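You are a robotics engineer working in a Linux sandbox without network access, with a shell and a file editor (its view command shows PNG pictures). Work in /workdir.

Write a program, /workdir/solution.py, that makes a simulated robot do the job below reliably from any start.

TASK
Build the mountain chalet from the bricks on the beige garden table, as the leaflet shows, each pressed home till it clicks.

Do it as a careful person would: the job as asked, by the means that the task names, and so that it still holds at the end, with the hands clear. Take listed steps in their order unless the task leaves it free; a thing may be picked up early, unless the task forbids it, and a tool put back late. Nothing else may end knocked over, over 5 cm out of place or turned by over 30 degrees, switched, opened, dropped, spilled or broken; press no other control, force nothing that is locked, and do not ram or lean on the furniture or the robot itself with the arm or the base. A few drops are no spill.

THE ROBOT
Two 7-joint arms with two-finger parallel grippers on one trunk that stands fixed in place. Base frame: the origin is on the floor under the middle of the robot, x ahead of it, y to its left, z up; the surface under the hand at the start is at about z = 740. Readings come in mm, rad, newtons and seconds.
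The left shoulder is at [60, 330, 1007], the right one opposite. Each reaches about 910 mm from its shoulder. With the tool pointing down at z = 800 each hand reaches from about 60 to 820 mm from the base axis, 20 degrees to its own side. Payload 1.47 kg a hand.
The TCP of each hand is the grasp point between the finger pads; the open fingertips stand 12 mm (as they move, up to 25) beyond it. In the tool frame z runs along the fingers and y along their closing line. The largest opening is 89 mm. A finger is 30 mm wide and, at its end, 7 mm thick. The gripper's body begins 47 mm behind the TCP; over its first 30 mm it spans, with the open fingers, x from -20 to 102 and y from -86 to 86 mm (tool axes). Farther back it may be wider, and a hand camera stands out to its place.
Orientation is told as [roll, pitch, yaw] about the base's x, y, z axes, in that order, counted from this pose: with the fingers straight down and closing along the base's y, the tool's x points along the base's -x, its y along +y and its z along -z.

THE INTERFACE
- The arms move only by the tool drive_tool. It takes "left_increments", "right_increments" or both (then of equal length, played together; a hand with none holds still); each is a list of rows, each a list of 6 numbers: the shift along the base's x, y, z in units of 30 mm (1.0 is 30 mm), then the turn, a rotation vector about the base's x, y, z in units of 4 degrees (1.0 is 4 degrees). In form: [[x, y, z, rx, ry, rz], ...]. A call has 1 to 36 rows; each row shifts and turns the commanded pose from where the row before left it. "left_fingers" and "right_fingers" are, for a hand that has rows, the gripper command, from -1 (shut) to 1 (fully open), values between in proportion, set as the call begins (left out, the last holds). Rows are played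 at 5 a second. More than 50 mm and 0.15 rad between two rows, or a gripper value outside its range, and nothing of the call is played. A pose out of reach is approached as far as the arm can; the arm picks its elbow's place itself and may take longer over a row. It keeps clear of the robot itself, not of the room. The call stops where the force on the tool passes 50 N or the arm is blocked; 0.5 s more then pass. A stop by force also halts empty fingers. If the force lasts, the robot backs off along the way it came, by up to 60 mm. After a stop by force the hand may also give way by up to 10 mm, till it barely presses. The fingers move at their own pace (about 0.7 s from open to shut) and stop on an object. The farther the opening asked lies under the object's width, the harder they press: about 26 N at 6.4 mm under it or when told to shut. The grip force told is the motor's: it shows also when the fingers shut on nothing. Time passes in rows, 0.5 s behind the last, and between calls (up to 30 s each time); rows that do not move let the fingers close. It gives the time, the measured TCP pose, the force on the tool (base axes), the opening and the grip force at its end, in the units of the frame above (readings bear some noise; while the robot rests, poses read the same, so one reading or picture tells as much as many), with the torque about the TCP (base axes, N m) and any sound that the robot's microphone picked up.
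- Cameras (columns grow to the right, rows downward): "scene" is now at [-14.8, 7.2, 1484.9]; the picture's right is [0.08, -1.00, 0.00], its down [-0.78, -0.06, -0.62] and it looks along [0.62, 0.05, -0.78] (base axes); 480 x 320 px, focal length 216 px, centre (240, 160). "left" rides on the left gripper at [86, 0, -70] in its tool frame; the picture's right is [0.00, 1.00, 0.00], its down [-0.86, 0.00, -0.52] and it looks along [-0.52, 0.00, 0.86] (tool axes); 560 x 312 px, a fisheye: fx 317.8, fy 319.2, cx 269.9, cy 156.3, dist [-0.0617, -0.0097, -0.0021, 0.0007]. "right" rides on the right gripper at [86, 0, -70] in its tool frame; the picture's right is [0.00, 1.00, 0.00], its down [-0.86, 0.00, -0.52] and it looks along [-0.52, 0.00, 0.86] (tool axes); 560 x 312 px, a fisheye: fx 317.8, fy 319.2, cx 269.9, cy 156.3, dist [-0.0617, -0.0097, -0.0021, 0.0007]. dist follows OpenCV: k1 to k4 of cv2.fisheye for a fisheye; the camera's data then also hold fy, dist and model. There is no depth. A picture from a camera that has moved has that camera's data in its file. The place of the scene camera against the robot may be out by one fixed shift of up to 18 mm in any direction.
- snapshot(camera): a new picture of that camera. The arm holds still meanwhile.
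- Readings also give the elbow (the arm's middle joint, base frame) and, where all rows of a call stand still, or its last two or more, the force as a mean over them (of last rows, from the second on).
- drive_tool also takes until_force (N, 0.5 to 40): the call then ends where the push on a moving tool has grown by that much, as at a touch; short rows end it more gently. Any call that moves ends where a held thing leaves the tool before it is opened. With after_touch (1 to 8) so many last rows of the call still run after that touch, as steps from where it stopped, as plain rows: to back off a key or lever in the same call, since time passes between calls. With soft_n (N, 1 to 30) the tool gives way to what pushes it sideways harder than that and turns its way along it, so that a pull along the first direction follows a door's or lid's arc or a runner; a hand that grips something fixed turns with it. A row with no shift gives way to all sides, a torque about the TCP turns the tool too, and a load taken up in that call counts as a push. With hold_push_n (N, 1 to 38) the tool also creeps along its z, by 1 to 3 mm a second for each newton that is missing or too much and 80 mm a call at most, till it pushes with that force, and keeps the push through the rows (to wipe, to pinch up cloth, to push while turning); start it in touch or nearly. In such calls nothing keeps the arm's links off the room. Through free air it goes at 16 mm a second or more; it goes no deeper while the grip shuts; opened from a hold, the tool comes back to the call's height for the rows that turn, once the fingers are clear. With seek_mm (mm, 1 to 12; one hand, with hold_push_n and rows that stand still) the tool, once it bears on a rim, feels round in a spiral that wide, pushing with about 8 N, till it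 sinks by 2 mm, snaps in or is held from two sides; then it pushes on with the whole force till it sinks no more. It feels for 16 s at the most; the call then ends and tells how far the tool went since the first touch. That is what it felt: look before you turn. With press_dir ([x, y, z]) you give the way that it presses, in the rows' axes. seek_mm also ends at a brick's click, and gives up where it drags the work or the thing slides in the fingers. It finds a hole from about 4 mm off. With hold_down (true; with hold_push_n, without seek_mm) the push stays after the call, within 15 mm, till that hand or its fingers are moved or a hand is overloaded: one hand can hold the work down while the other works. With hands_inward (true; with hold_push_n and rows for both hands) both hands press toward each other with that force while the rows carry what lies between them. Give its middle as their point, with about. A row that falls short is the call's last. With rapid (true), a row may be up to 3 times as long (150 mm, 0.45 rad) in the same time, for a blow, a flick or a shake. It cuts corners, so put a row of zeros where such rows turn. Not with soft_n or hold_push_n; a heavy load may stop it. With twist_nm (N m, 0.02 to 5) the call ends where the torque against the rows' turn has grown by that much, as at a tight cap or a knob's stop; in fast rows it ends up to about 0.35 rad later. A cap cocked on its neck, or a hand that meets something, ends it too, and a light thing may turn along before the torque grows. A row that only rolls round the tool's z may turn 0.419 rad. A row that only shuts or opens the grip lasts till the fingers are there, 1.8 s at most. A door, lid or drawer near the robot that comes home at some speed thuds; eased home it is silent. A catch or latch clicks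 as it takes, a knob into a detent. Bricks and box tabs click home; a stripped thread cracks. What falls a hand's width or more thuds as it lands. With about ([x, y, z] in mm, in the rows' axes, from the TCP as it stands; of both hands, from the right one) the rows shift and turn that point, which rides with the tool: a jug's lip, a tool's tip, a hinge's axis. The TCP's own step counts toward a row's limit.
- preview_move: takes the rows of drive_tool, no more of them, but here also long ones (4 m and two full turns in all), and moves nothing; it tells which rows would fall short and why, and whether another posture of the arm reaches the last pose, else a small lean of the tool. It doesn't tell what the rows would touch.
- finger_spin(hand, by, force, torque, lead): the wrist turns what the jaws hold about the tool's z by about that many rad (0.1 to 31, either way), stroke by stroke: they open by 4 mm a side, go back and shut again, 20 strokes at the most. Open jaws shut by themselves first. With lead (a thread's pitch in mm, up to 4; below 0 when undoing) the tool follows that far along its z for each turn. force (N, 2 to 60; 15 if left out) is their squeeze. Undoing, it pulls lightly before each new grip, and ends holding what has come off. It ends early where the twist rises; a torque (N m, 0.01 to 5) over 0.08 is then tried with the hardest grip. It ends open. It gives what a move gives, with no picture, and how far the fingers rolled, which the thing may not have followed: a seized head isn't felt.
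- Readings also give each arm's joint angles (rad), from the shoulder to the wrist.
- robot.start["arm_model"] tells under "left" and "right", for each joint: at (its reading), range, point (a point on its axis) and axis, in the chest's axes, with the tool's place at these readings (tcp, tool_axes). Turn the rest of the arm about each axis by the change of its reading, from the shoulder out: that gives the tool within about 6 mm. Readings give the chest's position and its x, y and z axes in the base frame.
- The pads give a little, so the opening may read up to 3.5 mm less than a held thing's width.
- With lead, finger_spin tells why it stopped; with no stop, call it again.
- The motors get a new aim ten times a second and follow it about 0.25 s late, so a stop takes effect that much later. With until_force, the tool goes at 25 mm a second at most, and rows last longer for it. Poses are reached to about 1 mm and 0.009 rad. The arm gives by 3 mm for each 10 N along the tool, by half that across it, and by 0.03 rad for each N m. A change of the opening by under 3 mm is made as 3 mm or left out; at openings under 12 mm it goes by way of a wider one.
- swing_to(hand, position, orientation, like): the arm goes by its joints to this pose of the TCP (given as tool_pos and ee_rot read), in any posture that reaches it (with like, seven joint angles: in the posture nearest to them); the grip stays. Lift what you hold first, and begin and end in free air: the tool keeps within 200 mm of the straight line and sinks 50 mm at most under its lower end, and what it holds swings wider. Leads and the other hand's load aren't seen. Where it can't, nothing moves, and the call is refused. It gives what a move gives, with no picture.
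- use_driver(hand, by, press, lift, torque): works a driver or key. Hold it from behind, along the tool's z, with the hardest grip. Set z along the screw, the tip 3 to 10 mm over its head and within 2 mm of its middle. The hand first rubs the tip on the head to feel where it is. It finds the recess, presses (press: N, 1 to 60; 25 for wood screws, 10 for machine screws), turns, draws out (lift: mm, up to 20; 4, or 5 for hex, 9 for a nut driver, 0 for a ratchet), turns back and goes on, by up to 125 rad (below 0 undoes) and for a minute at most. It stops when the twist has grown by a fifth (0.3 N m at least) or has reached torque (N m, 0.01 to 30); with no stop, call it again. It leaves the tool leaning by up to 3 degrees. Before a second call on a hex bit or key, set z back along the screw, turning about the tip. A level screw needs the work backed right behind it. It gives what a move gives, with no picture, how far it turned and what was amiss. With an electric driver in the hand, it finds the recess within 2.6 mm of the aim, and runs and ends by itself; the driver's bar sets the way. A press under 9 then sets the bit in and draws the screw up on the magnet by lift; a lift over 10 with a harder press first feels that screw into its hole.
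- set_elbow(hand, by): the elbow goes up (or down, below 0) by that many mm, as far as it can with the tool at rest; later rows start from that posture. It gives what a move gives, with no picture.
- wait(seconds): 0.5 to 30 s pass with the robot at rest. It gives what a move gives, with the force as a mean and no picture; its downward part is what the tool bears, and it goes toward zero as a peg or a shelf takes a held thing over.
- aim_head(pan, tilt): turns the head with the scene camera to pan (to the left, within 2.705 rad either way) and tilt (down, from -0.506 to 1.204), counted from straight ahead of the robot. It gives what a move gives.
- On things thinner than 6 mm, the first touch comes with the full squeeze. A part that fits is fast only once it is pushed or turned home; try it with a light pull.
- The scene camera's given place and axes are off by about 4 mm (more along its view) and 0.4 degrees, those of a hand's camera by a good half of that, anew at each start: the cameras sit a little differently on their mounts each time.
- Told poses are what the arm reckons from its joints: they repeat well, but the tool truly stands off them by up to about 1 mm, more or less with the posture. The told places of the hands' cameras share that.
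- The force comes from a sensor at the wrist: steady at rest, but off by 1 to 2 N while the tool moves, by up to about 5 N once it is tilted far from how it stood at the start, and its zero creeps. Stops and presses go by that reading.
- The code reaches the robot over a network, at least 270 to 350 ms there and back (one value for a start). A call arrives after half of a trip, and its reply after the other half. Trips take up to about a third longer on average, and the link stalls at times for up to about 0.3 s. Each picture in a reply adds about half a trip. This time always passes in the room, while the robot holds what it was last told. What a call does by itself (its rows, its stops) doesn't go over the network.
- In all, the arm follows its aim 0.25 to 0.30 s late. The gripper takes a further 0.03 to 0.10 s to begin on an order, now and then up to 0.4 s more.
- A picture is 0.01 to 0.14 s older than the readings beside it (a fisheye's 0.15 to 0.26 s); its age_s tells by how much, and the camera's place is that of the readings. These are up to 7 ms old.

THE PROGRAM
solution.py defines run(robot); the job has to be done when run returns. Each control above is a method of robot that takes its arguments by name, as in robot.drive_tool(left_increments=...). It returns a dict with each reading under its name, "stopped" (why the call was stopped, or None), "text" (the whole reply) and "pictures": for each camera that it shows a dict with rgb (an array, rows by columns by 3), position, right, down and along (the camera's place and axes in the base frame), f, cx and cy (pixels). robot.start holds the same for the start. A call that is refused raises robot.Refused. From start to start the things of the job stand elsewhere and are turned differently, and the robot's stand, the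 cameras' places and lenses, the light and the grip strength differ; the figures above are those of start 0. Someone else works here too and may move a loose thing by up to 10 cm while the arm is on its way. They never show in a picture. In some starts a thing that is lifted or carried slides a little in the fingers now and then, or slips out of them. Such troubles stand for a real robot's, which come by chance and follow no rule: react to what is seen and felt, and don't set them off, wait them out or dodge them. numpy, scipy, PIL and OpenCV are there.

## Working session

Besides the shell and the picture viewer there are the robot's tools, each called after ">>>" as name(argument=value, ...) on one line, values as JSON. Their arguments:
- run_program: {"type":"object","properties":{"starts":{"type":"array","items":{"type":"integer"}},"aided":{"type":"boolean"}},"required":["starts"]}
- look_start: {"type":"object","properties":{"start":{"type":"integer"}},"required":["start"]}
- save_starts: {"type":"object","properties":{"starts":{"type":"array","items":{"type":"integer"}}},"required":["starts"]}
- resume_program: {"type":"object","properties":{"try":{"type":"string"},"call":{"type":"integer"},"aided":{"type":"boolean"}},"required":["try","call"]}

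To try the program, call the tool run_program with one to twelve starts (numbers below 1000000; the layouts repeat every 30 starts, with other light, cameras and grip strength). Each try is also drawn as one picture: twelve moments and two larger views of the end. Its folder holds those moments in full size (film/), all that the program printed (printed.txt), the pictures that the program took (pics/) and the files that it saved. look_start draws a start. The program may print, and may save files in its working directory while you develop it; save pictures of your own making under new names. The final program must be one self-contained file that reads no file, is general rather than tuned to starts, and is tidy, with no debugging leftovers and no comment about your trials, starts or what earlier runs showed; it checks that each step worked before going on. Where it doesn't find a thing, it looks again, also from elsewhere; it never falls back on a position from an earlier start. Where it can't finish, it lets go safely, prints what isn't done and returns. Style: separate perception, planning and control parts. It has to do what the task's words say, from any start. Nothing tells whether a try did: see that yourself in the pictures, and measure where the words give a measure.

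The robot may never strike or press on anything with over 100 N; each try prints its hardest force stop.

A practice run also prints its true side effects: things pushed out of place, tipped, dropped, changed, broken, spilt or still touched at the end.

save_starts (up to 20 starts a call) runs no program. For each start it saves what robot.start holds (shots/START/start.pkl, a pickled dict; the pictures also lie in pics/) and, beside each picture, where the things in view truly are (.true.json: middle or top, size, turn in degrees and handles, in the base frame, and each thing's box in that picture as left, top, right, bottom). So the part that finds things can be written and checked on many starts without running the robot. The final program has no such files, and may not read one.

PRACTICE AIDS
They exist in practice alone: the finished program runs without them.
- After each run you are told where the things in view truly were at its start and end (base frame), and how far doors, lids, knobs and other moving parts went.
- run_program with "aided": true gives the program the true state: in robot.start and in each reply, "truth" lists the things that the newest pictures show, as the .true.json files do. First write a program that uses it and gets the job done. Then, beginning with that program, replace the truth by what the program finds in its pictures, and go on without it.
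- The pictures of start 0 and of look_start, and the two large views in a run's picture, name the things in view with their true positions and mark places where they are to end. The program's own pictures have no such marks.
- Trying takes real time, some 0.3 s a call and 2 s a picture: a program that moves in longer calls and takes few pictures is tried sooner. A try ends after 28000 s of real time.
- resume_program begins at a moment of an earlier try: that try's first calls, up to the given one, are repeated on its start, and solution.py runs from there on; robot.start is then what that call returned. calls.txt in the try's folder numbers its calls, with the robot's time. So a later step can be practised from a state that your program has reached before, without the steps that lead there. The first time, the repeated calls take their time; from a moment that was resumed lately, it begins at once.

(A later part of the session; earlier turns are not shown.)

```bash
cd /workdir && cat src/a_head.py src/b_camera.py
```

```text
"""Build the mountain chalet of the leaflet from the loose bricks on the garden table.

Lengths are in mm, angles in degrees and forces in N, all in the robot's base frame.
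The parts are: the model, perception, planning, control, and the job that ties them together.
"""
import itertools
from dataclasses import dataclass, replace

import cv2
import numpy as np
from scipy import ndimage
from scipy.optimize import least_squares
from scipy.spatial.transform import Rotation

# ---------------------------------------------------------------------------------------------
# Model: frames, bricks, the chalet and the hand
# ---------------------------------------------------------------------------------------------

TABLE_Z = 740.0
PITCH = 16.0
COURSE = 19.2
PLATE_HEIGHT = 6.4
STUD_HEIGHT = 4.1
STUD_RADIUS = 4.7
HOLE_RADIUS = 2.8
SLOPE_LIP = 6.7
PLAY = 0.2
UP = np.array([0.0, 0.0, 1.0])
FINGERS_DOWN = np.diag([-1.0, 1.0, -1.0])


def wrap(angle, period=360.0):
    return (angle + period / 2) % period - period / 2


def unit(vector):
    return vector / np.maximum(np.linalg.norm(vector, axis=-1, keepdims=True), 1e-9)


def direction(angle):
    return np.array([np.cos(np.radians(angle)), np.sin(np.radians(angle)), 0.0])


def bearing(vector):
    return float(np.degrees(np.arctan2(vector[1], vector[0])))


def flat_distance(a, b):
    return float(np.hypot(a[0] - b[0], a[1] - b[1]))


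def turn(x=0.0, y=0.0, z=0.0):
    """The rotation matrix of a rotation vector."""
    return cv2.Rodrigues(np.radians([float(x), float(y), float(z)]))[0]


@dataclass(frozen=True, eq=False)
class Pose:
    """A frame, given by its origin and its axes (the columns of a rotation matrix)."""
    origin: np.ndarray
    axes: np.ndarray

    @staticmethod
    def flat(x, y, z, yaw=0.0):
        return Pose(np.array([x, y, z], float), turn(z=yaw))

    def __matmul__(self, other):
        return Pose(self.outward(other.origin), self.axes @ other.axes)

    def inverse(self):
        return Pose(-self.origin @ self.axes, self.axes.T)

    def outward(self, points):
        return np.asarray(points, float) @ self.axes.T + self.origin

    def inward(self, points):
        return (np.asarray(points, float) - self.origin) @ self.axes

    def shifted(self, shift):
        return Pose(self.origin + shift, self.axes)

    def nudged(self, change):
        """Shifted by change[:3] and turned about its origin by change[3:], in the outer axes."""
        return Pose(self.origin + change[:3], turn(*change[3:]) @ self.axes)

    def step_to(self, other):
        """The change by which it has to be nudged to become the other."""
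        return np.append(other.origin - self.origin, Pose(other.origin, other.axes @ self.axes.T).rotation)

    def near(self, other, distance, angle):
        return bool((np.linalg.norm(self.step_to(other).reshape(2, 3), axis=1) < (distance, angle)).all())

    @property
    def yaw(self):
        return bearing(self.axes[:, 0])

    @property
    def rotation(self):
        return Rotation.from_matrix(self.axes).as_rotvec(degrees=True)

    @property
    def tilt(self):
        return float(np.degrees(np.arccos(np.clip(self.axes[2, 2], -1, 1))))


HERE = Pose.flat(0, 0, 0)


class Shape:
    """A convex body: an outline in x and z drawn out along y, perhaps with hollow studs on top.

    Its edges are cut into strokes of a few points each, which the pictures are searched for.
    """
    STROKE = np.linspace(-0.4, 0.4, 5)

    def __init__(self, outline, half_length, studs=(), stroke_length=8.0):
        outline = np.array(outline, float)
        self.height = outline[:, 1].max()
        self.studs = np.array([(x, y, self.height) for x, y in studs]).reshape(-1, 3)
        near, far = (np.insert(outline, 1, y, axis=1) for y in (-half_length, half_length))
        self.corners = np.vstack([near, far])
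        after = np.roll(np.arange(len(outline)), -1)
        self.normals = np.vstack([unit(np.cross(near[after] - near, [0, 1, 0])), [0, -1, 0], [0, 1, 0]])
        self.offsets = (self.corners @ self.normals.T).max(0)
        edges = [*zip(near, far), *zip(near, near[after]), *zip(far, far[after])]
        self._cut_strokes(edges, stroke_length)
        self._sample_faces(stroke_length / 2)
        self.hull = np.vstack([self.corners, self.strokes[self.polarity < 0, 2]])
        wire = np.vstack([self.corners, self.strokes[self.polarity == 0, 2]])
        self.skin = np.vstack([self.hull, wire, self.faces])
        self.wire = wire - 1.5 * (wire @ self.normals.T > self.offsets - 1e-6) @ self.normals

    def _cut_strokes(self, edges, stroke_length):
        strokes, polarity = [], []
        for start, end in edges:
            count = max(1, round(np.linalg.norm(end - start) / stroke_length))
            for index in range(count):
                strokes.append(start + np.outer((index + 0.5 + self.STROKE) / count, end - start))
                polarity.append(0)
        for stud, (radius, sign), arc in itertools.product(
                self.studs, ((HOLE_RADIUS, 1), (STUD_RADIUS, -1)), range(6)):
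            circle = np.array([direction(60 * (arc + part)) for part in self.STROKE])
            strokes.append(stud + STUD_HEIGHT * UP + radius * circle)
            polarity.append(sign)
        self.strokes = np.array(strokes)
        self.polarity = np.array(polarity)

    def _sample_faces(self, spacing):
        samples = []
        for normal, offset in zip(self.normals, self.offsets):
            corners = self.corners[abs(self.corners @ normal - offset) < 1e-6]
            first = unit(np.cross(normal, UP if abs(normal[1]) > 0.5 else [0, 1, 0]))
            second = np.cross(normal, first)
            spans = [np.linspace(low, high, 2 * max(1, round((high - low) / spacing)) + 1)[1::2]
                     for low, high in ((min(corners @ axis), max(corners @ axis))
                                       for axis in (first, second))]
            grid = np.array([offset * normal + a * first + b * second
                             for a, b in itertools.product(*spans)])
            samples.append(grid[self.distance(grid) < 1e-6])
        self.faces = np.vstack(samples)
        self.on_wall = np.repeat(abs(self.normals[:, 2]) < 0.1, [len(face) for face in samples])

    def distance(self, points):
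        """How far the points lie outside of the body, at least; negative inside."""
        return (points @ self.normals.T - self.offsets).max(-1)

    def hides(self, eye, points):
        """Which of the points the body or its studs hide from the eye."""
        rays = eye - points
        room = self.offsets - 0.25 - points @ self.normals.T
        rate = rays @ self.normals.T
        crossing = room / np.where(abs(rate) < 1e-9, 1e-9, rate)
        enter = np.where(rate < 0, crossing, 0).max(1)
        leave = np.where(rate >= 0, crossing, 1).min(1)
        hidden = enter < leave
        if len(self.studs) and eye[2] > self.height + STUD_HEIGHT:
            lower = np.flatnonzero(~hidden & (points[:, 2] < self.height + 0.5))
            for level in (0.3 * STUD_HEIGHT, STUD_HEIGHT):
                along = (self.height + level - points[lower, 2]) / rays[lower, 2]
                passing = points[lower, :2] + along[:, None] * rays[lower, :2]
                gaps = np.linalg.norm(passing[:, None] - self.studs[:, :2], axis=-1)
                hidden[lower[gaps.min(1, initial=np.inf) < STUD_RADIUS]] = True
        return hidden


def studded(columns, rows, height, sloped=False):
    """A brick with its origin under its middle; a sloped one falls toward +x."""
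    a = columns * PITCH / 2 - PLAY
    top = [(a, SLOPE_LIP), (0, height)] if sloped else [(a, height)]
    xs, ys = ((np.arange(n) - (n - 1) / 2) * PITCH for n in (columns, rows))
    studs = [(x, y) for x in xs for y in ys if x < 0 or not sloped]
    return Shape([(-a, 0), (-a, height), *top[::-1], (a, 0)], rows * PITCH / 2 - PLAY, studs)


@dataclass(frozen=True, eq=False)
class Kind:
    name: str
    colour: str
    shape: Shape
    symmetry: float


BRICK = studded(2, 3, COURSE)
GREY, BROWN, WHITE, BLUE, YELLOW = (Kind(f"{colour} brick", colour, BRICK, 180)
                                    for colour in ("grey", "brown", "white", "blue", "yellow"))
SLOPE = Kind("red sloped brick", "red", studded(2, 3, COURSE, sloped=True), 360)
CHIMNEY = Kind("small grey brick", "grey", studded(2, 2, COURSE), 90)
PLATE = Kind("green base plate", "green", studded(8, 6, PLATE_HEIGHT), 180)
LEAFLET = Kind("leaflet", "white", Shape([(0, 0), (158, 285), (316, 0)], 210, stroke_length=24), 360)
LOOSE_KINDS = (GREY, BROWN, WHITE, BLUE, YELLOW, SLOPE, CHIMNEY)


@dataclass(frozen=True, eq=False)
class Part:
    """A brick of some kind at some pose."""
    kind: Kind
    pose: Pose

    @property
    def upright(self):
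        return self.pose.tilt < 5

    def within(self, frame):
        return Part(self.kind, frame @ self.pose)

    @property
    def middle(self):
        return self.pose.outward(self.kind.shape.height / 2 * UP)

    @property
    def hull(self):
        return self.pose.outward(self.kind.shape.hull)


def seat(kind, course, column, row=0.5):
    """A brick's place on the plate; column and row count studs from the plate's middle."""
    yaw = 180 if kind is SLOPE and column < 0 else 0
    return Part(kind, Pose.flat(column * PITCH, row * PITCH, PLATE_HEIGHT + course * COURSE, yaw))


# Steps 2 to 8 of the leaflet. Within a step the middle goes first, so that no brick has to be
# fitted between two others.
CHALET = (
    seat(BROWN, 0, 0), seat(GREY, 0, -2), seat(GREY, 0, 2),
    seat(BLUE, 1, 0), seat(WHITE, 1, -2), seat(WHITE, 1, 2),
    seat(BROWN, 2, -1), seat(BROWN, 2, 1),
    seat(SLOPE, 2, -3), seat(SLOPE, 2, 3),
    seat(YELLOW, 3, 0), seat(SLOPE, 3, -2), seat(SLOPE, 3, 2),
    seat(SLOPE, 4, -1), seat(SLOPE, 4, 1),
    seat(CHIMNEY, 5, 0, row=1),
)
BARE_PLATE = Part(PLATE, HERE)


def studs_under(seat):
    studs = np.vstack([part.pose.outward(part.kind.shape.studs) for part in (BARE_PLATE, *CHALET)])
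    return int((seat.kind.shape.distance(seat.pose.inward(studs + UP)) < 0).sum())


def fingertip_reach(opening):
    """How far the fingertips stand beyond the TCP at an opening."""
    return float(np.interp(opening, (0, 30, 48, 64, 76, 89), (24.7, 25.0, 23.7, 20.8, 17.5, 12.6)))


# ---------------------------------------------------------------------------------------------
# Perception
# ---------------------------------------------------------------------------------------------


def camera_pose(picture):
    axes = np.array([picture["right"], picture["down"], picture["along"]], float).T
    return Pose(np.array(picture["position"], float), Rotation.from_matrix(axes).as_matrix())


class Lens:
    """Maps between pixels and directions in the camera's own frame."""

    def __init__(self, picture):
        self.focal = np.array([picture["f"], picture.get("fy", picture["f"])])
        self.centre = np.array([picture["cx"], picture["cy"]])
        self.fisheye = picture.get("dist")
        rows, columns = picture["rgb"].shape[:2]
        self.rays = self._rays(np.dstack(np.meshgrid(np.arange(columns), np.arange(rows))))

    def _spread(self, angle):
        return 1 + angle ** 2 * np.polyval(self.fisheye[::-1], angle ** 2)

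    def _rays(self, pixels):
        plane = (pixels - self.centre) / self.focal
        if self.fisheye is None:
            return unit(np.dstack([plane, np.ones(plane.shape[:2])]))
        angle = radius = np.linalg.norm(plane, axis=-1)
        for _ in range(10):
            angle = radius / self._spread(angle)
        return np.dstack([unit(plane) * np.sin(angle)[..., None], np.cos(angle)])

    def project(self, points):
        if self.fisheye is None:
            return self.centre + self.focal * points[..., :2] / np.maximum(points[..., 2:], 1.0)
        radius = np.maximum(np.hypot(points[..., 0], points[..., 1]), 1e-9)
        angle = np.minimum(np.arctan2(radius, points[..., 2]), 1.5)
        scale = angle * self._spread(angle) / radius
        return self.centre + self.focal * points[..., :2] * scale[..., None]


def finger_outlines(opening):
    """Convex pieces, in the tool frame, that cover what the hand's camera sees of its fingers."""
    tip, pad = fingertip_reach(opening), opening / 2
    sections = (((tip, 10, pad, pad + 7), (tip - 18, 16, pad, pad + 8)),
                ((tip - 16, 16, pad, pad + 12), (tip - 38, 16, pad, pad + 13)),
                ((tip - 32, 17, pad + 3, pad + 20), (tip - 55, 17, pad - 3, pad + 42)))
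    return [np.array([(sign * x, side * y, z) for z, x, *ys in piece for y in ys for sign in (-1, 1)])
            for piece in sections for side in (-1, 1)]


COLOURS = ("table", "grey", "brown", "red", "yellow", "green", "blue", "other")
LABEL = {name: index for index, name in enumerate(COLOURS)}


def label_colours(redness, blueness, lightness):
    """Names each pixel's colour from the logarithms of its ratios to the table's colour."""
    neutral = (blueness > 0.09) & (redness < 0.25 * blueness - 0.06) & (redness > -0.3)
    rules = (
        ("green", (redness + 0.5 * blueness < -0.3) & (blueness < 0.15)),
        ("blue", blueness > 0.42),
        ("yellow", (blueness < -0.3) & (redness > 0.08)),
        ("red", (redness > 0.52) | ((redness + blueness > 0.3) & (redness > 0.1) & (lightness > -0.7))),
        ("brown", (lightness < -0.6) & (redness > 0.03) & (redness + 0.4 * blueness > 0.1)),
        ("grey", neutral),
        ("table", (abs(redness) < 0.14) & (abs(blueness) < 0.16)),
    )
    return np.select([rule for _, rule in rules], [LABEL[name] for name, _ in rules], LABEL["other"])


class View:
    """One picture with its camera, its colours named, and the fingers masked out."""

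    def __init__(self, picture, lens, camera, tool=None, opening=0.0, table_colour=None):
        self.lens, self.camera, self.tool, self.opening = lens, camera, tool, opening
        self.rgb = cv2.GaussianBlur(picture["rgb"].astype(np.float32), (0, 0), 0.7)
        self.size = np.array(self.rgb.shape[1::-1])
        self.fingers = np.zeros(self.rgb.shape[:2], bool)
        if tool is not None:
            for piece in finger_outlines(opening):
                self.fingers |= self.fill(tool.outward(piece))
        self.table_colour = self._table_colour(table_colour)
        ratios = np.log((self.rgb + 8) / (self.table_colour + 8))
        red, green, blue = np.moveaxis(ratios, -1, 0)
        lightness = (red + green + blue) / 3
        self.labels = label_colours(red - green, blue - green, lightness)
        self.bareness = self.coloured("table") * np.clip((lightness + 0.75) / 0.4, 0, 1)
        self.whiteness = lightness + 2 * (red - blue)

    def _table_colour(self, expected):
        """The commonest warm hue where the table lies, or the commonest near the one expected."""
        ground = self.on_plane(TABLE_Z)[::3, ::3]
        pixels = self.rgb[::3, ::3]
        hues = np.log((pixels[..., ::2] + 8) / (pixels[..., 1:2] + 8))
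        usable = ~self.fingers[::3, ::3] & (pixels[..., 1] > 40)
        if expected is None:
            usable &= (abs(ground[..., 0] - 620) < 130) & (abs(ground[..., 1]) < 480)
        else:
            usable &= np.linalg.norm(hues - np.log((expected[::2] + 8) / (expected[1] + 8)), axis=-1) < 0.09
        if usable.sum() < 200:
            return np.median(pixels.reshape(-1, 3), axis=0) if expected is None else expected
        hues, pixels = hues[usable], pixels[usable]
        common = np.median(hues, axis=0)
        for width in (0.12, 0.06, 0.04):
            gaps = np.linalg.norm(hues - common, axis=-1)
            alike = gaps <= max(width, np.percentile(gaps, 10))
            common = hues[alike].mean(0)
        return np.median(pixels[alike], axis=0)

    def coloured(self, colour):
        """The pixels of a colour. White and grey count as one: only whole bricks tell them apart."""
        return self.labels == LABEL["grey" if colour == "white" else colour]

    def evidence(self, mask, usable):
        """For a brick in this mask: 1 on it, -1 on the table or plate, 0 where it may be hidden."""
        return np.where(mask, 1.0, -self.bareness - self.coloured("green")) * usable

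    def project(self, points):
        return self.lens.project(self.camera.inward(points))

    def on_plane(self, height, where=slice(None)):
        """Where the rays of the pixels meet a level plane."""
        rays = self.lens.rays[where] @ self.camera.axes.T
        return self.camera.origin + rays * (height - self.camera.origin[2]) / np.minimum(rays[..., 2:], -0.02)

    def fill(self, points):
        """The mask of the convex outline of these points."""
        mask = np.zeros(self.rgb.shape[:2], np.uint8)
        outline = cv2.convexHull(np.round(16 * np.clip(self.project(points), -2000, 2000)).astype(np.int32))
        return cv2.fillConvexPoly(mask, outline, 1, shift=4).astype(bool)

    def read(self, image, pixels):
        columns, rows = np.moveaxis(np.clip(np.round(pixels).astype(int), 0, self.size - 1), -1, 0)
        return image[rows, columns]

    def frames(self, pixels):
        return ((pixels >= 2) & (pixels < self.size - 2)).all(-1)

    def shows(self, pixels):
        return self.frames(pixels) & ~self.read(self.fingers, pixels)

    def unhidden(self, points, parts):
        clear = np.ones(len(points), bool)
        for part in parts:
            clear[clear] = ~part.kind.shape.hides(part.pose.inward(self.camera.origin),
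                                                  part.pose.inward(points[clear]))
        return clear

    def sees(self, points, parts):
        """Which points are in the picture and hidden neither by the fingers nor by the parts."""
        pixels = self.project(points)
        in_tool = self.tool.inward(points)
        between_pads = (abs(in_tool[:, 1]) < self.opening / 2 + 1.5) & (in_tool[:, 2] < 40)
        return (self.shows(pixels) | self.frames(pixels) & between_pads) & self.unhidden(points, parts)


class HandCamera:
    """Makes views of a hand camera's pictures, with what has been learnt of its mount."""

    def __init__(self, picture, tool):
        self.lens = Lens(picture)
        self.told_mount = self.mount = tool.inverse() @ camera_pose(picture)
        self.table_colour = None

    def view(self, picture, opening):
        tool = camera_pose(picture) @ self.told_mount.inverse()
        return View(picture, self.lens, tool @ self.mount, tool, opening, self.table_colour)
```

```bash
cd /workdir && cat src/c_fit.py src/d_find.py
```

```text
class Track:
    """The edges of a rigid group of parts that one view should show, and where it does show them."""

    def __init__(self, view, parts, pose, blockers=()):
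        self.view = view
        strokes = np.vstack([part.pose.outward(part.kind.shape.strokes) for part in parts])
        polarity = np.concatenate([part.kind.shape.polarity for part in parts])
        scene = [*blockers, *(part.within(pose) for part in parts)]
        placed = pose.outward(strokes)
        seen = view.sees(placed[:, ::2].reshape(-1, 3), scene).reshape(-1, 3).all(1)
        scale = view.lens.focal[0] / np.linalg.norm(placed[:, 2] - view.camera.origin, axis=-1)
        seen &= (polarity >= 0) | (scale > 1.2)
        self.strokes, self.polarity, self.scale = strokes[seen], polarity[seen], scale[seen]
        self.found = self.normals = self.weights = None

    def pixels(self, relative):
        """The strokes' middles in the picture, given the parts' pose in the camera's frame."""
        return self.view.lens.project(relative.outward(self.strokes[:, 2]))

    def contrast(self, relative, offsets):
        """How strongly the colour changes across each stroke, at these offsets in pixels."""
        points = self.view.lens.project(relative.outward(self.strokes))
        along = unit(np.gradient(points, axis=1))
        normals = np.stack([-along[..., 1], along[..., 0]], -1)
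        self.normals = normals[:, 2]
        steps = np.concatenate([offsets[:1] - (1.0, 0.5), offsets, offsets[-1:] + (0.5, 1.0)])
        probes = (points[:, :, None] + normals[:, :, None] * steps[:, None]).astype(np.float32)
        probes = probes.reshape(len(points), -1, 2)
        colours = cv2.remap(self.view.rgb, probes[..., 0], probes[..., 1], cv2.INTER_LINEAR,
                            borderMode=cv2.BORDER_REPLICATE)
        colours = colours.reshape(len(points), -1, len(steps), 3).mean(1)
        change = (colours[:, 3:-1] - colours[:, 1:-3]) / (colours.mean((1, 2), keepdims=True) + 25)
        grey = change.sum(-1) / np.sqrt(3)
        plain = np.sqrt(grey ** 2 + 4 * np.maximum((change ** 2).sum(-1) - grey ** 2, 0))
        return np.where(self.polarity[:, None] == 0, plain, np.maximum(self.polarity[:, None] * grey, 0))

    def search(self, relative, reach):
        """Looks for each stroke's edge up to reach mm to either side."""
        widths = np.clip(reach * self.scale, 1.5, 12.0)
        offsets = np.arange(-np.ceil(widths.max()) - 1, np.ceil(widths.max()) + 1.1, 0.5)
        contrast = self.contrast(relative, offsets)
        before, middle, after = contrast[:, :-2], contrast[:, 1:-1], contrast[:, 2:]
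        nearness = np.maximum(1 - 0.7 * (offsets[1:-1] / widths[:, None]) ** 2, 0)
        merit = np.where((middle > before) & (middle >= after), middle * nearness, 0)
        best = np.arange(len(merit)), merit.argmax(1)
        curve = np.minimum(before[best] - 2 * middle[best] + after[best], -1e-6)
        offset = offsets[1:-1][best[1]] + np.clip(0.25 * (before[best] - after[best]) / curve, -0.25, 0.25)
        self.found = self.pixels(relative) + self.normals * offset[:, None]
        strength = np.where(merit[best] > 0, middle[best], 0)
        self.weights = strength ** 2 / (strength ** 2 + 0.06 ** 2)

    def misses(self, relative):
        return ((self.pixels(relative) - self.found) * self.normals).sum(-1)

    def support(self, relative):
        """The share of the strokes that lie on an edge of the picture."""
        if len(self.strokes) < 8:
            return 0.0
        self.search(relative, 1.0)
        slack = np.maximum(0.45 * self.scale, 0.6)
        return float(np.mean(self.weights * np.exp(-0.5 * (self.misses(relative) / slack) ** 2)))


def adjust(tracks, relatives, spreads, reaches, start=None):
    """Finds the parameters that lay the tracks on their pictures' edges.

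    relatives(parameters) gives each track's pose in its camera's frame. The parameters are
    expected within spreads of zero; those with no spread stay as they are.
    """
    spreads = np.asarray(spreads, float)
    values = np.zeros(len(spreads)) if start is None else np.array(start, float)
    free = np.flatnonzero(spreads > 0)
    used = [index for index, track in enumerate(tracks) if len(track.strokes) >= 8]
    if not used:
        return values

    def misses(parameters):
        poses = relatives(parameters)
        return np.concatenate([tracks[index].misses(poses[index]) for index in used])

    scale = np.concatenate([tracks[index].scale for index in used])
    for reach in reaches:
        poses = relatives(values)
        for index in used:
            tracks[index].search(poses[index], reach)
        weights = np.concatenate([tracks[index].weights for index in used])
        miss = misses(values)
        slopes = np.array([misses(values + 0.05 * step) - miss for step in np.eye(len(values))[free]]).T / 0.05
        slack = np.maximum(0.35 * reach * scale, 0.5)
        change = np.zeros(len(free))
        for _ in range(5):
            trust = 0.5 * weights / (1 + ((miss + slopes @ change) / slack) ** 2) ** 2
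            normal = slopes.T @ (slopes * trust[:, None]) + np.diag(spreads[free] ** -2)
            change = -np.linalg.solve(normal, slopes.T @ (trust * miss) + values[free] / spreads[free] ** 2)
        values[free] += change
    return values


def fit_pose(views, parts, guess, spreads, reaches, blockers=(), start=None):
    """Fits a rigid group of parts to the edges in the views; gives its pose and its support."""
    first = guess if start is None else guess.nudged(start)
    tracks = [Track(view, parts, first, blockers) for view in views]

    def relatives(change):
        return [view.camera.inverse() @ guess.nudged(change) for view in views]

    change = adjust(tracks, relatives, spreads, reaches, start)
    supports = [track.support(relative) for track, relative in zip(tracks, relatives(change))]
    counts = [len(track.strokes) + 1e-6 for track in tracks]
    return guess.nudged(change), float(np.average(supports, weights=counts))




SURE_SUPPORT = 0.55
HELD_SUPPORT = 0.4


def grid(*axes):
    return np.stack(np.meshgrid(*axes, indexing="ij"), -1).reshape(-1, len(axes))


def level_shifts(reach, step):
    steps = np.arange(-reach, reach + 1e-6, step)
    shifts = grid(steps, steps, [0.0])
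    return shifts[np.linalg.norm(shifts, axis=1) <= reach + step / 2]


def grown(mask, pixels):
    return ndimage.binary_dilation(mask, iterations=pixels)


class Table:
    """The table top's outline and the leaflet that stands on it, as the survey shows them."""
    CELL = 5.0
    XS, YS = np.arange(200, 1300, CELL), np.arange(-900, 900, CELL)

    def __init__(self, views):
        cells = grid(self.XS, self.YS, [TABLE_Z])
        bare, pale = np.zeros((2, len(cells)))
        for view in views:
            pixels = view.project(cells)
            seen = view.shows(pixels) / np.linalg.norm(cells - view.camera.origin, axis=1) ** 2
            bare += seen * view.read(view.coloured("table"), pixels)
            pale += seen * view.read(view.coloured("white"), pixels)
        bareness = ((bare - pale) / (bare + pale + 1e-9)).reshape(len(self.XS), -1)
        regions, _ = ndimage.label(ndimage.binary_opening(bareness > 0.3, iterations=3))
        top = regions.ravel() == np.bincount(regions.ravel())[1:].argmax() + 1
        self.outline = cv2.convexHull(cells[top, :2].astype(np.float32))[:, 0]
        self.leaflet = self._find_leaflet(bareness.astype(np.float32))

    def _find_leaflet(self, bareness):
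        """The leaflet's foot is a pale strip of its width, with bare table in front and beside."""
        half = LEAFLET.shape.corners[:, 1].max()
        steps = np.arange(-60, 61) * self.CELL
        best = (-np.inf, None)
        for yaw in range(-40, 41, 2):
            depth, side, _ = abs_y(grid(steps, steps, [0.0]) @ turn(z=yaw)).T
            foot = (depth > 0) & (depth < 45)
            front = (depth < 0) & (depth > -30) & (side < half)
            pattern = 1.0 * front - foot * (side < half) + 2.0 * foot * (side > half) * (side < half + 60)
            scores = cv2.filter2D(bareness, -1, pattern.reshape(len(steps), -1), borderType=cv2.BORDER_CONSTANT)
            row, column = np.unravel_index(scores.argmax(), scores.shape)
            if scores[row, column] > best[0]:
                best = scores[row, column], Pose.flat(self.XS[row], self.YS[column], TABLE_Z, yaw)
        return Part(LEAFLET, best[1])

    def margin(self, points):
        """How far inside of the table's edge the points lie."""
        sides = unit(np.roll(self.outline, -1, axis=0) - self.outline)
        inward = sides[:, ::-1] * (-1, 1)
        return (np.asarray(points)[..., :2] @ inward.T - (self.outline * inward).sum(1)).min(-1)

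    def open_top(self, view):
        """The pixels of a view in which things on the table can show."""
        leaflet = view.fill(self.leaflet.pose.outward(LEAFLET.shape.faces[::3]))
        return (self.margin(view.on_plane(TABLE_Z)) > 5) & ~grown(leaflet, 5) & ~view.fingers


def abs_y(points):
    return np.column_stack([points[:, 0], abs(points[:, 1]), points[:, 2]])


def sweep(view, clouds, centre, shifts, yaws):
    """Scores each yaw and shift of some clouds of points by the evidence that they fall on.

    A cloud is a pair of an evidence picture and of points, counted from the centre.
    """
    origins = view.camera.inward(centre + shifts)[:, None].astype(np.float32)
    scores = np.zeros((len(yaws), len(shifts)))
    for evidence, points in clouds:
        framed = np.pad(evidence[1:-1, 1:-1], 1)
        for row, yaw in enumerate(yaws):
            arms = (points @ turn(z=yaw).T @ view.camera.axes).astype(np.float32)
            scores[row] += view.read(framed, view.lens.project(origins + arms)).sum(1)
    return scores / max(1, sum(len(points) for _, points in clouds))


@dataclass(frozen=True, eq=False)
class Sighting:
    """A loose brick as a picture shows it. Of two sightings, that with less doubt is the better."""
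    part: Part
    merit: float
    doubt: float
    view: View = None


def halo(part, size):
    return part.middle + size * (part.hull - part.middle)


class BrickFinder:
    """Explains the blobs in the usable pixels of a view by loose bricks."""
    WHITE_OVER_TABLE = -0.78

    def __init__(self, view, usable):
        self.view, self.usable = view, usable
        self.mask = None

    def find_all(self):
        ground = self.view.on_plane(TABLE_Z + COURSE / 2)
        scale = self.view.lens.focal[0] / np.linalg.norm(ground - self.view.camera.origin, axis=-1)
        unexplained = self.usable.copy()
        for colour in ("red", "blue", "yellow", "brown", "grey"):
            self.mask = self.view.coloured(colour) & unexplained
            untried = cv2.medianBlur(self.mask.astype(np.uint8), 7)
            while (depth := cv2.distanceTransform(untried, cv2.DIST_L2, 3) / scale).max() > 6:
                seed = ground[np.unravel_index(depth.argmax(), depth.shape)]
                fits = [self._fit(guess) for guess in self._guesses(colour, seed)]
                best = max(fits, key=lambda fit: fit.merit, default=None)
                if best and best.merit > 0.9:
                    yield best
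                    unexplained &= ~grown(self.view.fill(best.part.hull), 2)
                    self.mask &= unexplained
                untried &= unexplained & (np.linalg.norm(ground - seed, axis=-1) > 18)

    def _guesses(self, colour, seed):
        """The likeliest poses, for each kind of this colour, of a brick that covers the seed."""
        spot = np.append(seed[:2], TABLE_Z)
        shifts = level_shifts(21, 3)
        evidence = self.view.evidence(self.mask, self.usable)
        for kind in (kind for kind in LOOSE_KINDS if kind.colour == colour):
            yaws = np.arange(0, kind.symmetry, 15)
            scores = sweep(self.view, [(evidence, kind.shape.wire)], spot, shifts, yaws)
            guesses = [Part(kind, Pose(spot + shifts[row > row.max() - 0.02].mean(0), turn(z=yaw)))
                       for yaw, row in zip(yaws, scores)]
            rating = np.array([self._overlap(guess) for guess in guesses])
            peaks = (rating >= np.roll(rating, 1)) & (rating >= np.roll(rating, -1)) & (rating > 0.45)
            yield from (guesses[index] for index in np.argsort(-rating * peaks)[:min(3, peaks.sum())])

    def _overlap(self, part):
        """How well a brick's outline and its blob agree; gloss may hide some of its colour."""
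        inside = np.flatnonzero(self.view.fill(part.hull) & self.usable)
        own = self.mask.flat[inside]
        if own.sum() <= 0.4 * len(inside):
            return 0.0
        spill = np.count_nonzero(self.view.fill(halo(part, 1.5)) & self.mask) - own.sum()
        return np.where(own, 1.0, 0.6 * (1 - self.view.bareness.flat[inside])).sum() / (len(inside) + spill)

    def _fit(self, guess):
        pose, support = fit_pose([self.view], [Part(guess.kind, HERE)], guess.pose,
                                 (5, 5, 0, 0, 0, 12), (4, 2.5, 1.5, 1))
        part = Part(guess.kind, pose)
        merit = support + self._overlap(part)
        if part.kind is GREY and merit > support and self._whiteness(part) > self.WHITE_OVER_TABLE:
            part = Part(WHITE, pose)
        return Sighting(part, merit, self.doubt(part) / np.clip(merit / 1.4, 0.1, 1) ** 4, self.view)

    def doubt(self, part):
        """The distance of a brick from the camera, made larger if its outline does not all show."""
        pixels = self.view.project(halo(part, 1.4))
        clearness = np.mean(self.view.frames(pixels) & self.view.read(self.usable, pixels))
        return np.linalg.norm(part.middle - self.view.camera.origin) / max(clearness, 0.1) ** 4

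    def _whiteness(self, part):
        around = self.view.whiteness[self.view.fill(halo(part, 2.2)) & self.view.coloured("table")]
        own = self.view.whiteness[self.view.fill(part.hull) & self.mask]
        return np.median(own) - (np.median(around) if len(around) else 0.0)


@dataclass(frozen=True, eq=False)
class SiteFit:
    """A pose of the plate, with how well edges and colours bear it out and how much of it shows."""
    pose: Pose
    support: float
    agreement: float
    shown: float

    @property
    def merit(self):
        return self.support + 2 * self.agreement

    @property
    def likely(self):
        return self.agreement > 0.65 and self.shown > 0.3

    @property
    def exact(self):
        return self.agreement > 0.65 and self.support > SURE_SUPPORT


class SiteFinder:
    """Finds the site in a view: the plate with the bricks that are built on it."""
    SURROUND = np.array([point for point in grid(np.arange(-72, 73, 4), np.arange(-56, 57, 4), [0.0])
                         if abs(point[0]) == 72 or abs(point[1]) == 56])

    def __init__(self, view, parts, usable, blockers=(), height_doubt=1.0):
        self.view, self.parts, self.usable, self.blockers = view, parts, usable, blockers
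        self.height_doubt = height_doubt

    def track(self, guess):
        """Finds it near where it was. The studs look alike, so it is also tried one stud aside."""
        fit = self.fit(guess)
        unmoved = fit.exact and fit.pose.near(guess, 5, 2)
        if not fit.exact:
            fit = max(fit, self.fit(self._align(guess, 22, 10)), key=lambda found: found.merit)
        aside = [fit.pose @ Pose(PITCH * direction(angle), np.eye(3)) for angle in range(0, 360, 90)]
        rivals = [self.fit(pose) for pose in aside if self.rate(pose).agreement > fit.agreement - 0.1]
        return max([fit, *rivals], key=lambda found: found.merit + 0.3 * (unmoved and found is fit))

    def search(self):
        """Finds it anywhere in the picture, from its green; None if there is none."""
        green = ndimage.binary_opening(self.view.coloured("green") & self.usable)
        regions, count = ndimage.label(grown(green, 4))
        if not count:
            return None
        green &= regions == np.bincount(regions.ravel())[1:].argmax() + 1
        spot = np.median(self.view.on_plane(TABLE_Z + PLATE_HEIGHT, green), axis=0)
        guesses = [self._align(self._align(Pose.flat(*spot[:2], TABLE_Z, yaw), 50, 25), 12, 8)
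                   for yaw in range(0, 180 if len(self.parts) == 1 else 360, 45)]
        return max(map(self.fit, guesses), key=lambda found: found.merit)

    def rate(self, pose, support=0.0):
        values, shown = [], []
        for evidence, points in self._clouds(pose):
            pixels = self.view.project(points)
            values.append(self.view.read(evidence, pixels))
            shown.append(self.view.frames(pixels) & self.view.read(self.usable, pixels))
        values, shown = np.concatenate(values), np.concatenate(shown)
        return SiteFit(pose, support, values[shown].sum() / max(shown.sum(), 30), shown.mean())

    def _clouds(self, pose):
        """For each colour, the evidence for it and the points that should show it.

        The glossy walls of the bricks may mirror the plate, so green does not speak against them.
        """
        view, scene = self.view, [*self.blockers, *(part.within(pose) for part in self.parts)]
        green = view.coloured("green")
        clouds = [(np.where(green, -3.0, 1.0), pose.outward(self.SURROUND))]
        for colour, wall in itertools.product(sorted({part.kind.colour for part in self.parts}), (False, True)):
            points = [(pose @ part.pose).outward(part.kind.shape.faces[part.kind.shape.on_wall == wall][::3])
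                      for part in self.parts if part.kind.colour == colour]
            evidence = np.where(view.coloured(colour) | green & wall, 1.0, np.minimum(-view.bareness - green, -0.4))
            clouds.append((evidence, np.vstack(points)))
        return [(evidence * self.usable, points[view.unhidden(points, scene)]) for evidence, points in clouds]

    def _align(self, guess, reach, turn_reach):
        """Shifts and turns the guess till its colours fall on those of the picture."""
        clouds = [(evidence, points - guess.origin) for evidence, points in self._clouds(guess)]
        shift, yaw = np.zeros(3), 0.0
        while reach > 2:
            shifts, yaws = shift + level_shifts(reach, reach / 4), yaw + np.linspace(-1, 1, 5) * turn_reach
            scores = sweep(self.view, clouds, guess.origin, shifts, yaws)
            row, column = np.unravel_index(scores.argmax(), scores.shape)
            shift, yaw = shifts[column], yaws[row]
            reach, turn_reach = reach / 2.5, turn_reach / 2.5
        return guess.nudged(np.array([*shift, 0, 0, yaw]))

    def fit(self, guess, tilt_doubt=0.4):
        pose = guess
        for reaches in ((4, 3, 2), (1.5, 1, 0.8)):
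            level = Pose.flat(*pose.origin[:2], TABLE_Z, pose.yaw)
            spreads = (5, 5, self.height_doubt, tilt_doubt, tilt_doubt, 4)
            pose, support = fit_pose([self.view], self.parts, level, spreads, reaches, self.blockers, level.step_to(pose))
        return self.rate(pose, support)


def fit_held(view, kind, expected, blockers=()):
    """Fits the brick between the fingers; gives its pose in the tool's frame and its support.

    The pads fix all but its shift along the tool's x and z and its turn about the tool's y. One
    picture tells a small turn badly from a shift, so a turn has to fit clearly better to count.
    """
    body = [Part(kind, HERE)]
    in_camera = view.camera.inverse() @ view.tool
    own = view.coloured(kind.colour)

    def refined(start, turn_doubt):
        track = Track(view, body, view.tool @ expected.nudged(start), blockers)
        change = adjust([track], lambda change: [in_camera @ expected.nudged(change)],
                        (4, 0.4, 3, 0.2, turn_doubt, 0.2), (3, 2, 1.2, 0.8), start)
        return expected.nudged(change), track.support(in_camera @ expected.nudged(change))

    def coverage(start):
        return view.read(own, view.project((view.tool @ expected.nudged(start)).outward(kind.shape.wire))).mean()

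    def best(turns, count, turn_doubt):
        starts = grid(np.arange(-12, 13, 3), [0], np.arange(-9, 16, 3), [0], turns, [0])
        starts = sorted(starts, key=lambda start: coverage(start) - 0.004 * np.linalg.norm(start))[-count:]
        return max((refined(start, turn_doubt) for start in [np.zeros(6), *starts]), key=lambda found: found[1])

    unturned = best([0], 10, 0.15)
    if unturned[1] > 0.72:
        return unturned
    turned = best(np.arange(-36, 37, 6), 25, 5.0)
    return turned if turned[1] > unturned[1] + 0.12 else unturned


def calibrate_mount(tools, sights, mount, site):
    """Corrects a hand camera's pose on its tool from the site's pose in several of its pictures."""
    def misses(change):
        placed = site.nudged(np.array([*change[6:8], 0, *change[8:]])).inverse()
        errors = [placed @ tool @ mount.nudged(change[:6]) @ sight for tool, sight in zip(tools, sights)]
        return np.concatenate([change / (2, 2, 3, 0.25, 0.25, 0.25, 10, 10, 0.2, 0.2, 10),
                               *(error.origin / 0.3 for error in errors),
                               *(error.rotation / 0.15 for error in errors)])

    return mount.nudged(least_squares(misses, np.zeros(11)).x[:6])


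class World:
    """What is known of the table: the leaflet, the site, what is built, and the loose bricks."""
    TRUSTED_DOUBT = 450

    def __init__(self, table):
        self.table = table
        self.site = None
        self.site_lost = True
        self.built = []
        self.sightings = []

    @property
    def loose(self):
        return [sighting.part for sighting in self.sightings]

    @property
    def structure(self):
        return [part.within(self.site) for part in (BARE_PLATE, *self.built)] if self.site else []

    def sighting_of(self, brick):
        return next(sighting for sighting in self.sightings if sighting.part is brick)

    def forget(self, brick):
        self.sightings = [sighting for sighting in self.sightings if sighting.part is not brick]

    def expect(self, brick):
        self.sightings.append(Sighting(brick, 0.0, self.TRUSTED_DOUBT))

    def site_finder(self, view, held=None, height_doubt=1.0):
        usable = self.table.open_top(view)
        if held:
            usable &= ~grown(view.fill(held.hull), 3)
        return SiteFinder(view, [BARE_PLATE, *self.built], usable, [held] if held else [], height_doubt)

    def place_site(self, pose):
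        """Takes a new pose of the plate. A bare one looks alike from both sides and keeps its front."""
        former = self.site.yaw if self.site else -90.0
        yaw = pose.yaw if self.built else former + wrap(pose.yaw - former, 180)
        self.site, self.site_lost = Pose.flat(*pose.origin[:2], TABLE_Z, yaw), False

    def locate_site(self, view, held=None, height_doubt=1.0):
        """Measures the site's pose in a close view; None if the view does not show it exactly."""
        finder = self.site_finder(view, held, height_doubt)
        fit = finder.track(self.site)
        if not fit.exact:
            fit = finder.search()
        if not (fit and fit.likely):
            return None
        self.place_site(fit.pose)
        return fit.pose @ Pose.flat(0, 0, 0, self.site.yaw - fit.pose.yaw) if fit.exact else None

    def site_hangs(self, view, held, rise):
        """Whether the site has come along with the brick in the hand, which has just risen so far."""
        finder = self.site_finder(view, held, height_doubt=4.0)
        fits = [finder.fit(self.site.shifted(height * UP), tilt_doubt=2.0) for height in (0, rise)]
        site = max(fits, key=lambda found: found.merit).pose
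        return site.outward(self.site.inward(held.pose.origin))[2] - held.pose.origin[2] > rise / 2

    def standoff(self, view, seat):
        """How far above its place the brick stands that was set on a seat; None if it is not there."""
        site = self.locate_site(view, seat.within(self.site))
        if not site:
            return None
        place, others = site @ seat.pose, [part.within(site) for part in (BARE_PLATE, *self.built)]
        fits = [fit_pose([view], [Part(seat.kind, HERE)], place, (0.2, 0.2, 4, 0.3, 0.3, 0.1), (2, 1.2, 0.8), others,
                         np.array([0, 0, height, 0, 0, 0])) for height in (0, STUD_HEIGHT)]
        pose, support = max(fits, key=lambda found: found[1])
        return pose.origin[2] - place.origin[2] if support > SURE_SUPPORT else None

    def observe(self, view, held=None):
        finder = self.site_finder(view, held)
        self._update_site(finder)
        usable = finder.usable
        for part in self.structure[1:]:
            usable = usable & ~grown(view.fill(part.hull), 3)
        self._update_bricks(BrickFinder(view, usable))

    def _update_site(self, finder):
        """Gives up the site's known place only if the view clearly speaks against it."""
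        view = finder.view
        green, to_beat = view.coloured("green") & finder.usable, -np.inf
        if not self.site_lost:
            check = max(finder.rate(self.site), finder.fit(self.site), key=lambda found: found.merit)
            green &= ~grown(view.fill(self.structure[0].hull), 8)
            self.site_lost, to_beat = check.shown > 0.5 and check.agreement < 0.2, check.merit + 0.6
        if self.site_lost or ndimage.binary_erosion(green, iterations=2).sum() > 150:
            fit = finder.search()
            if fit and fit.likely and (self.site_lost or fit.shown > 0.6 and fit.merit > to_beat):
                self.place_site(fit.pose)

    def _update_bricks(self, finder):
        fresh = [sighting for sighting in finder.find_all() if sighting.doubt < 2500]
        kept = []
        for old in self.sightings:
            rivals = [new for new in fresh if np.linalg.norm(new.part.middle - old.part.middle) < 24]
            if any(new.doubt < max(old.doubt, self.TRUSTED_DOUBT) for new in rivals):
                continue
            if rivals or finder.doubt(old.part) > min(old.doubt + 150, self.TRUSTED_DOUBT):
                kept.append(old)
                fresh = [new for new in fresh if new not in rivals]
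        self.sightings = kept + fresh
```

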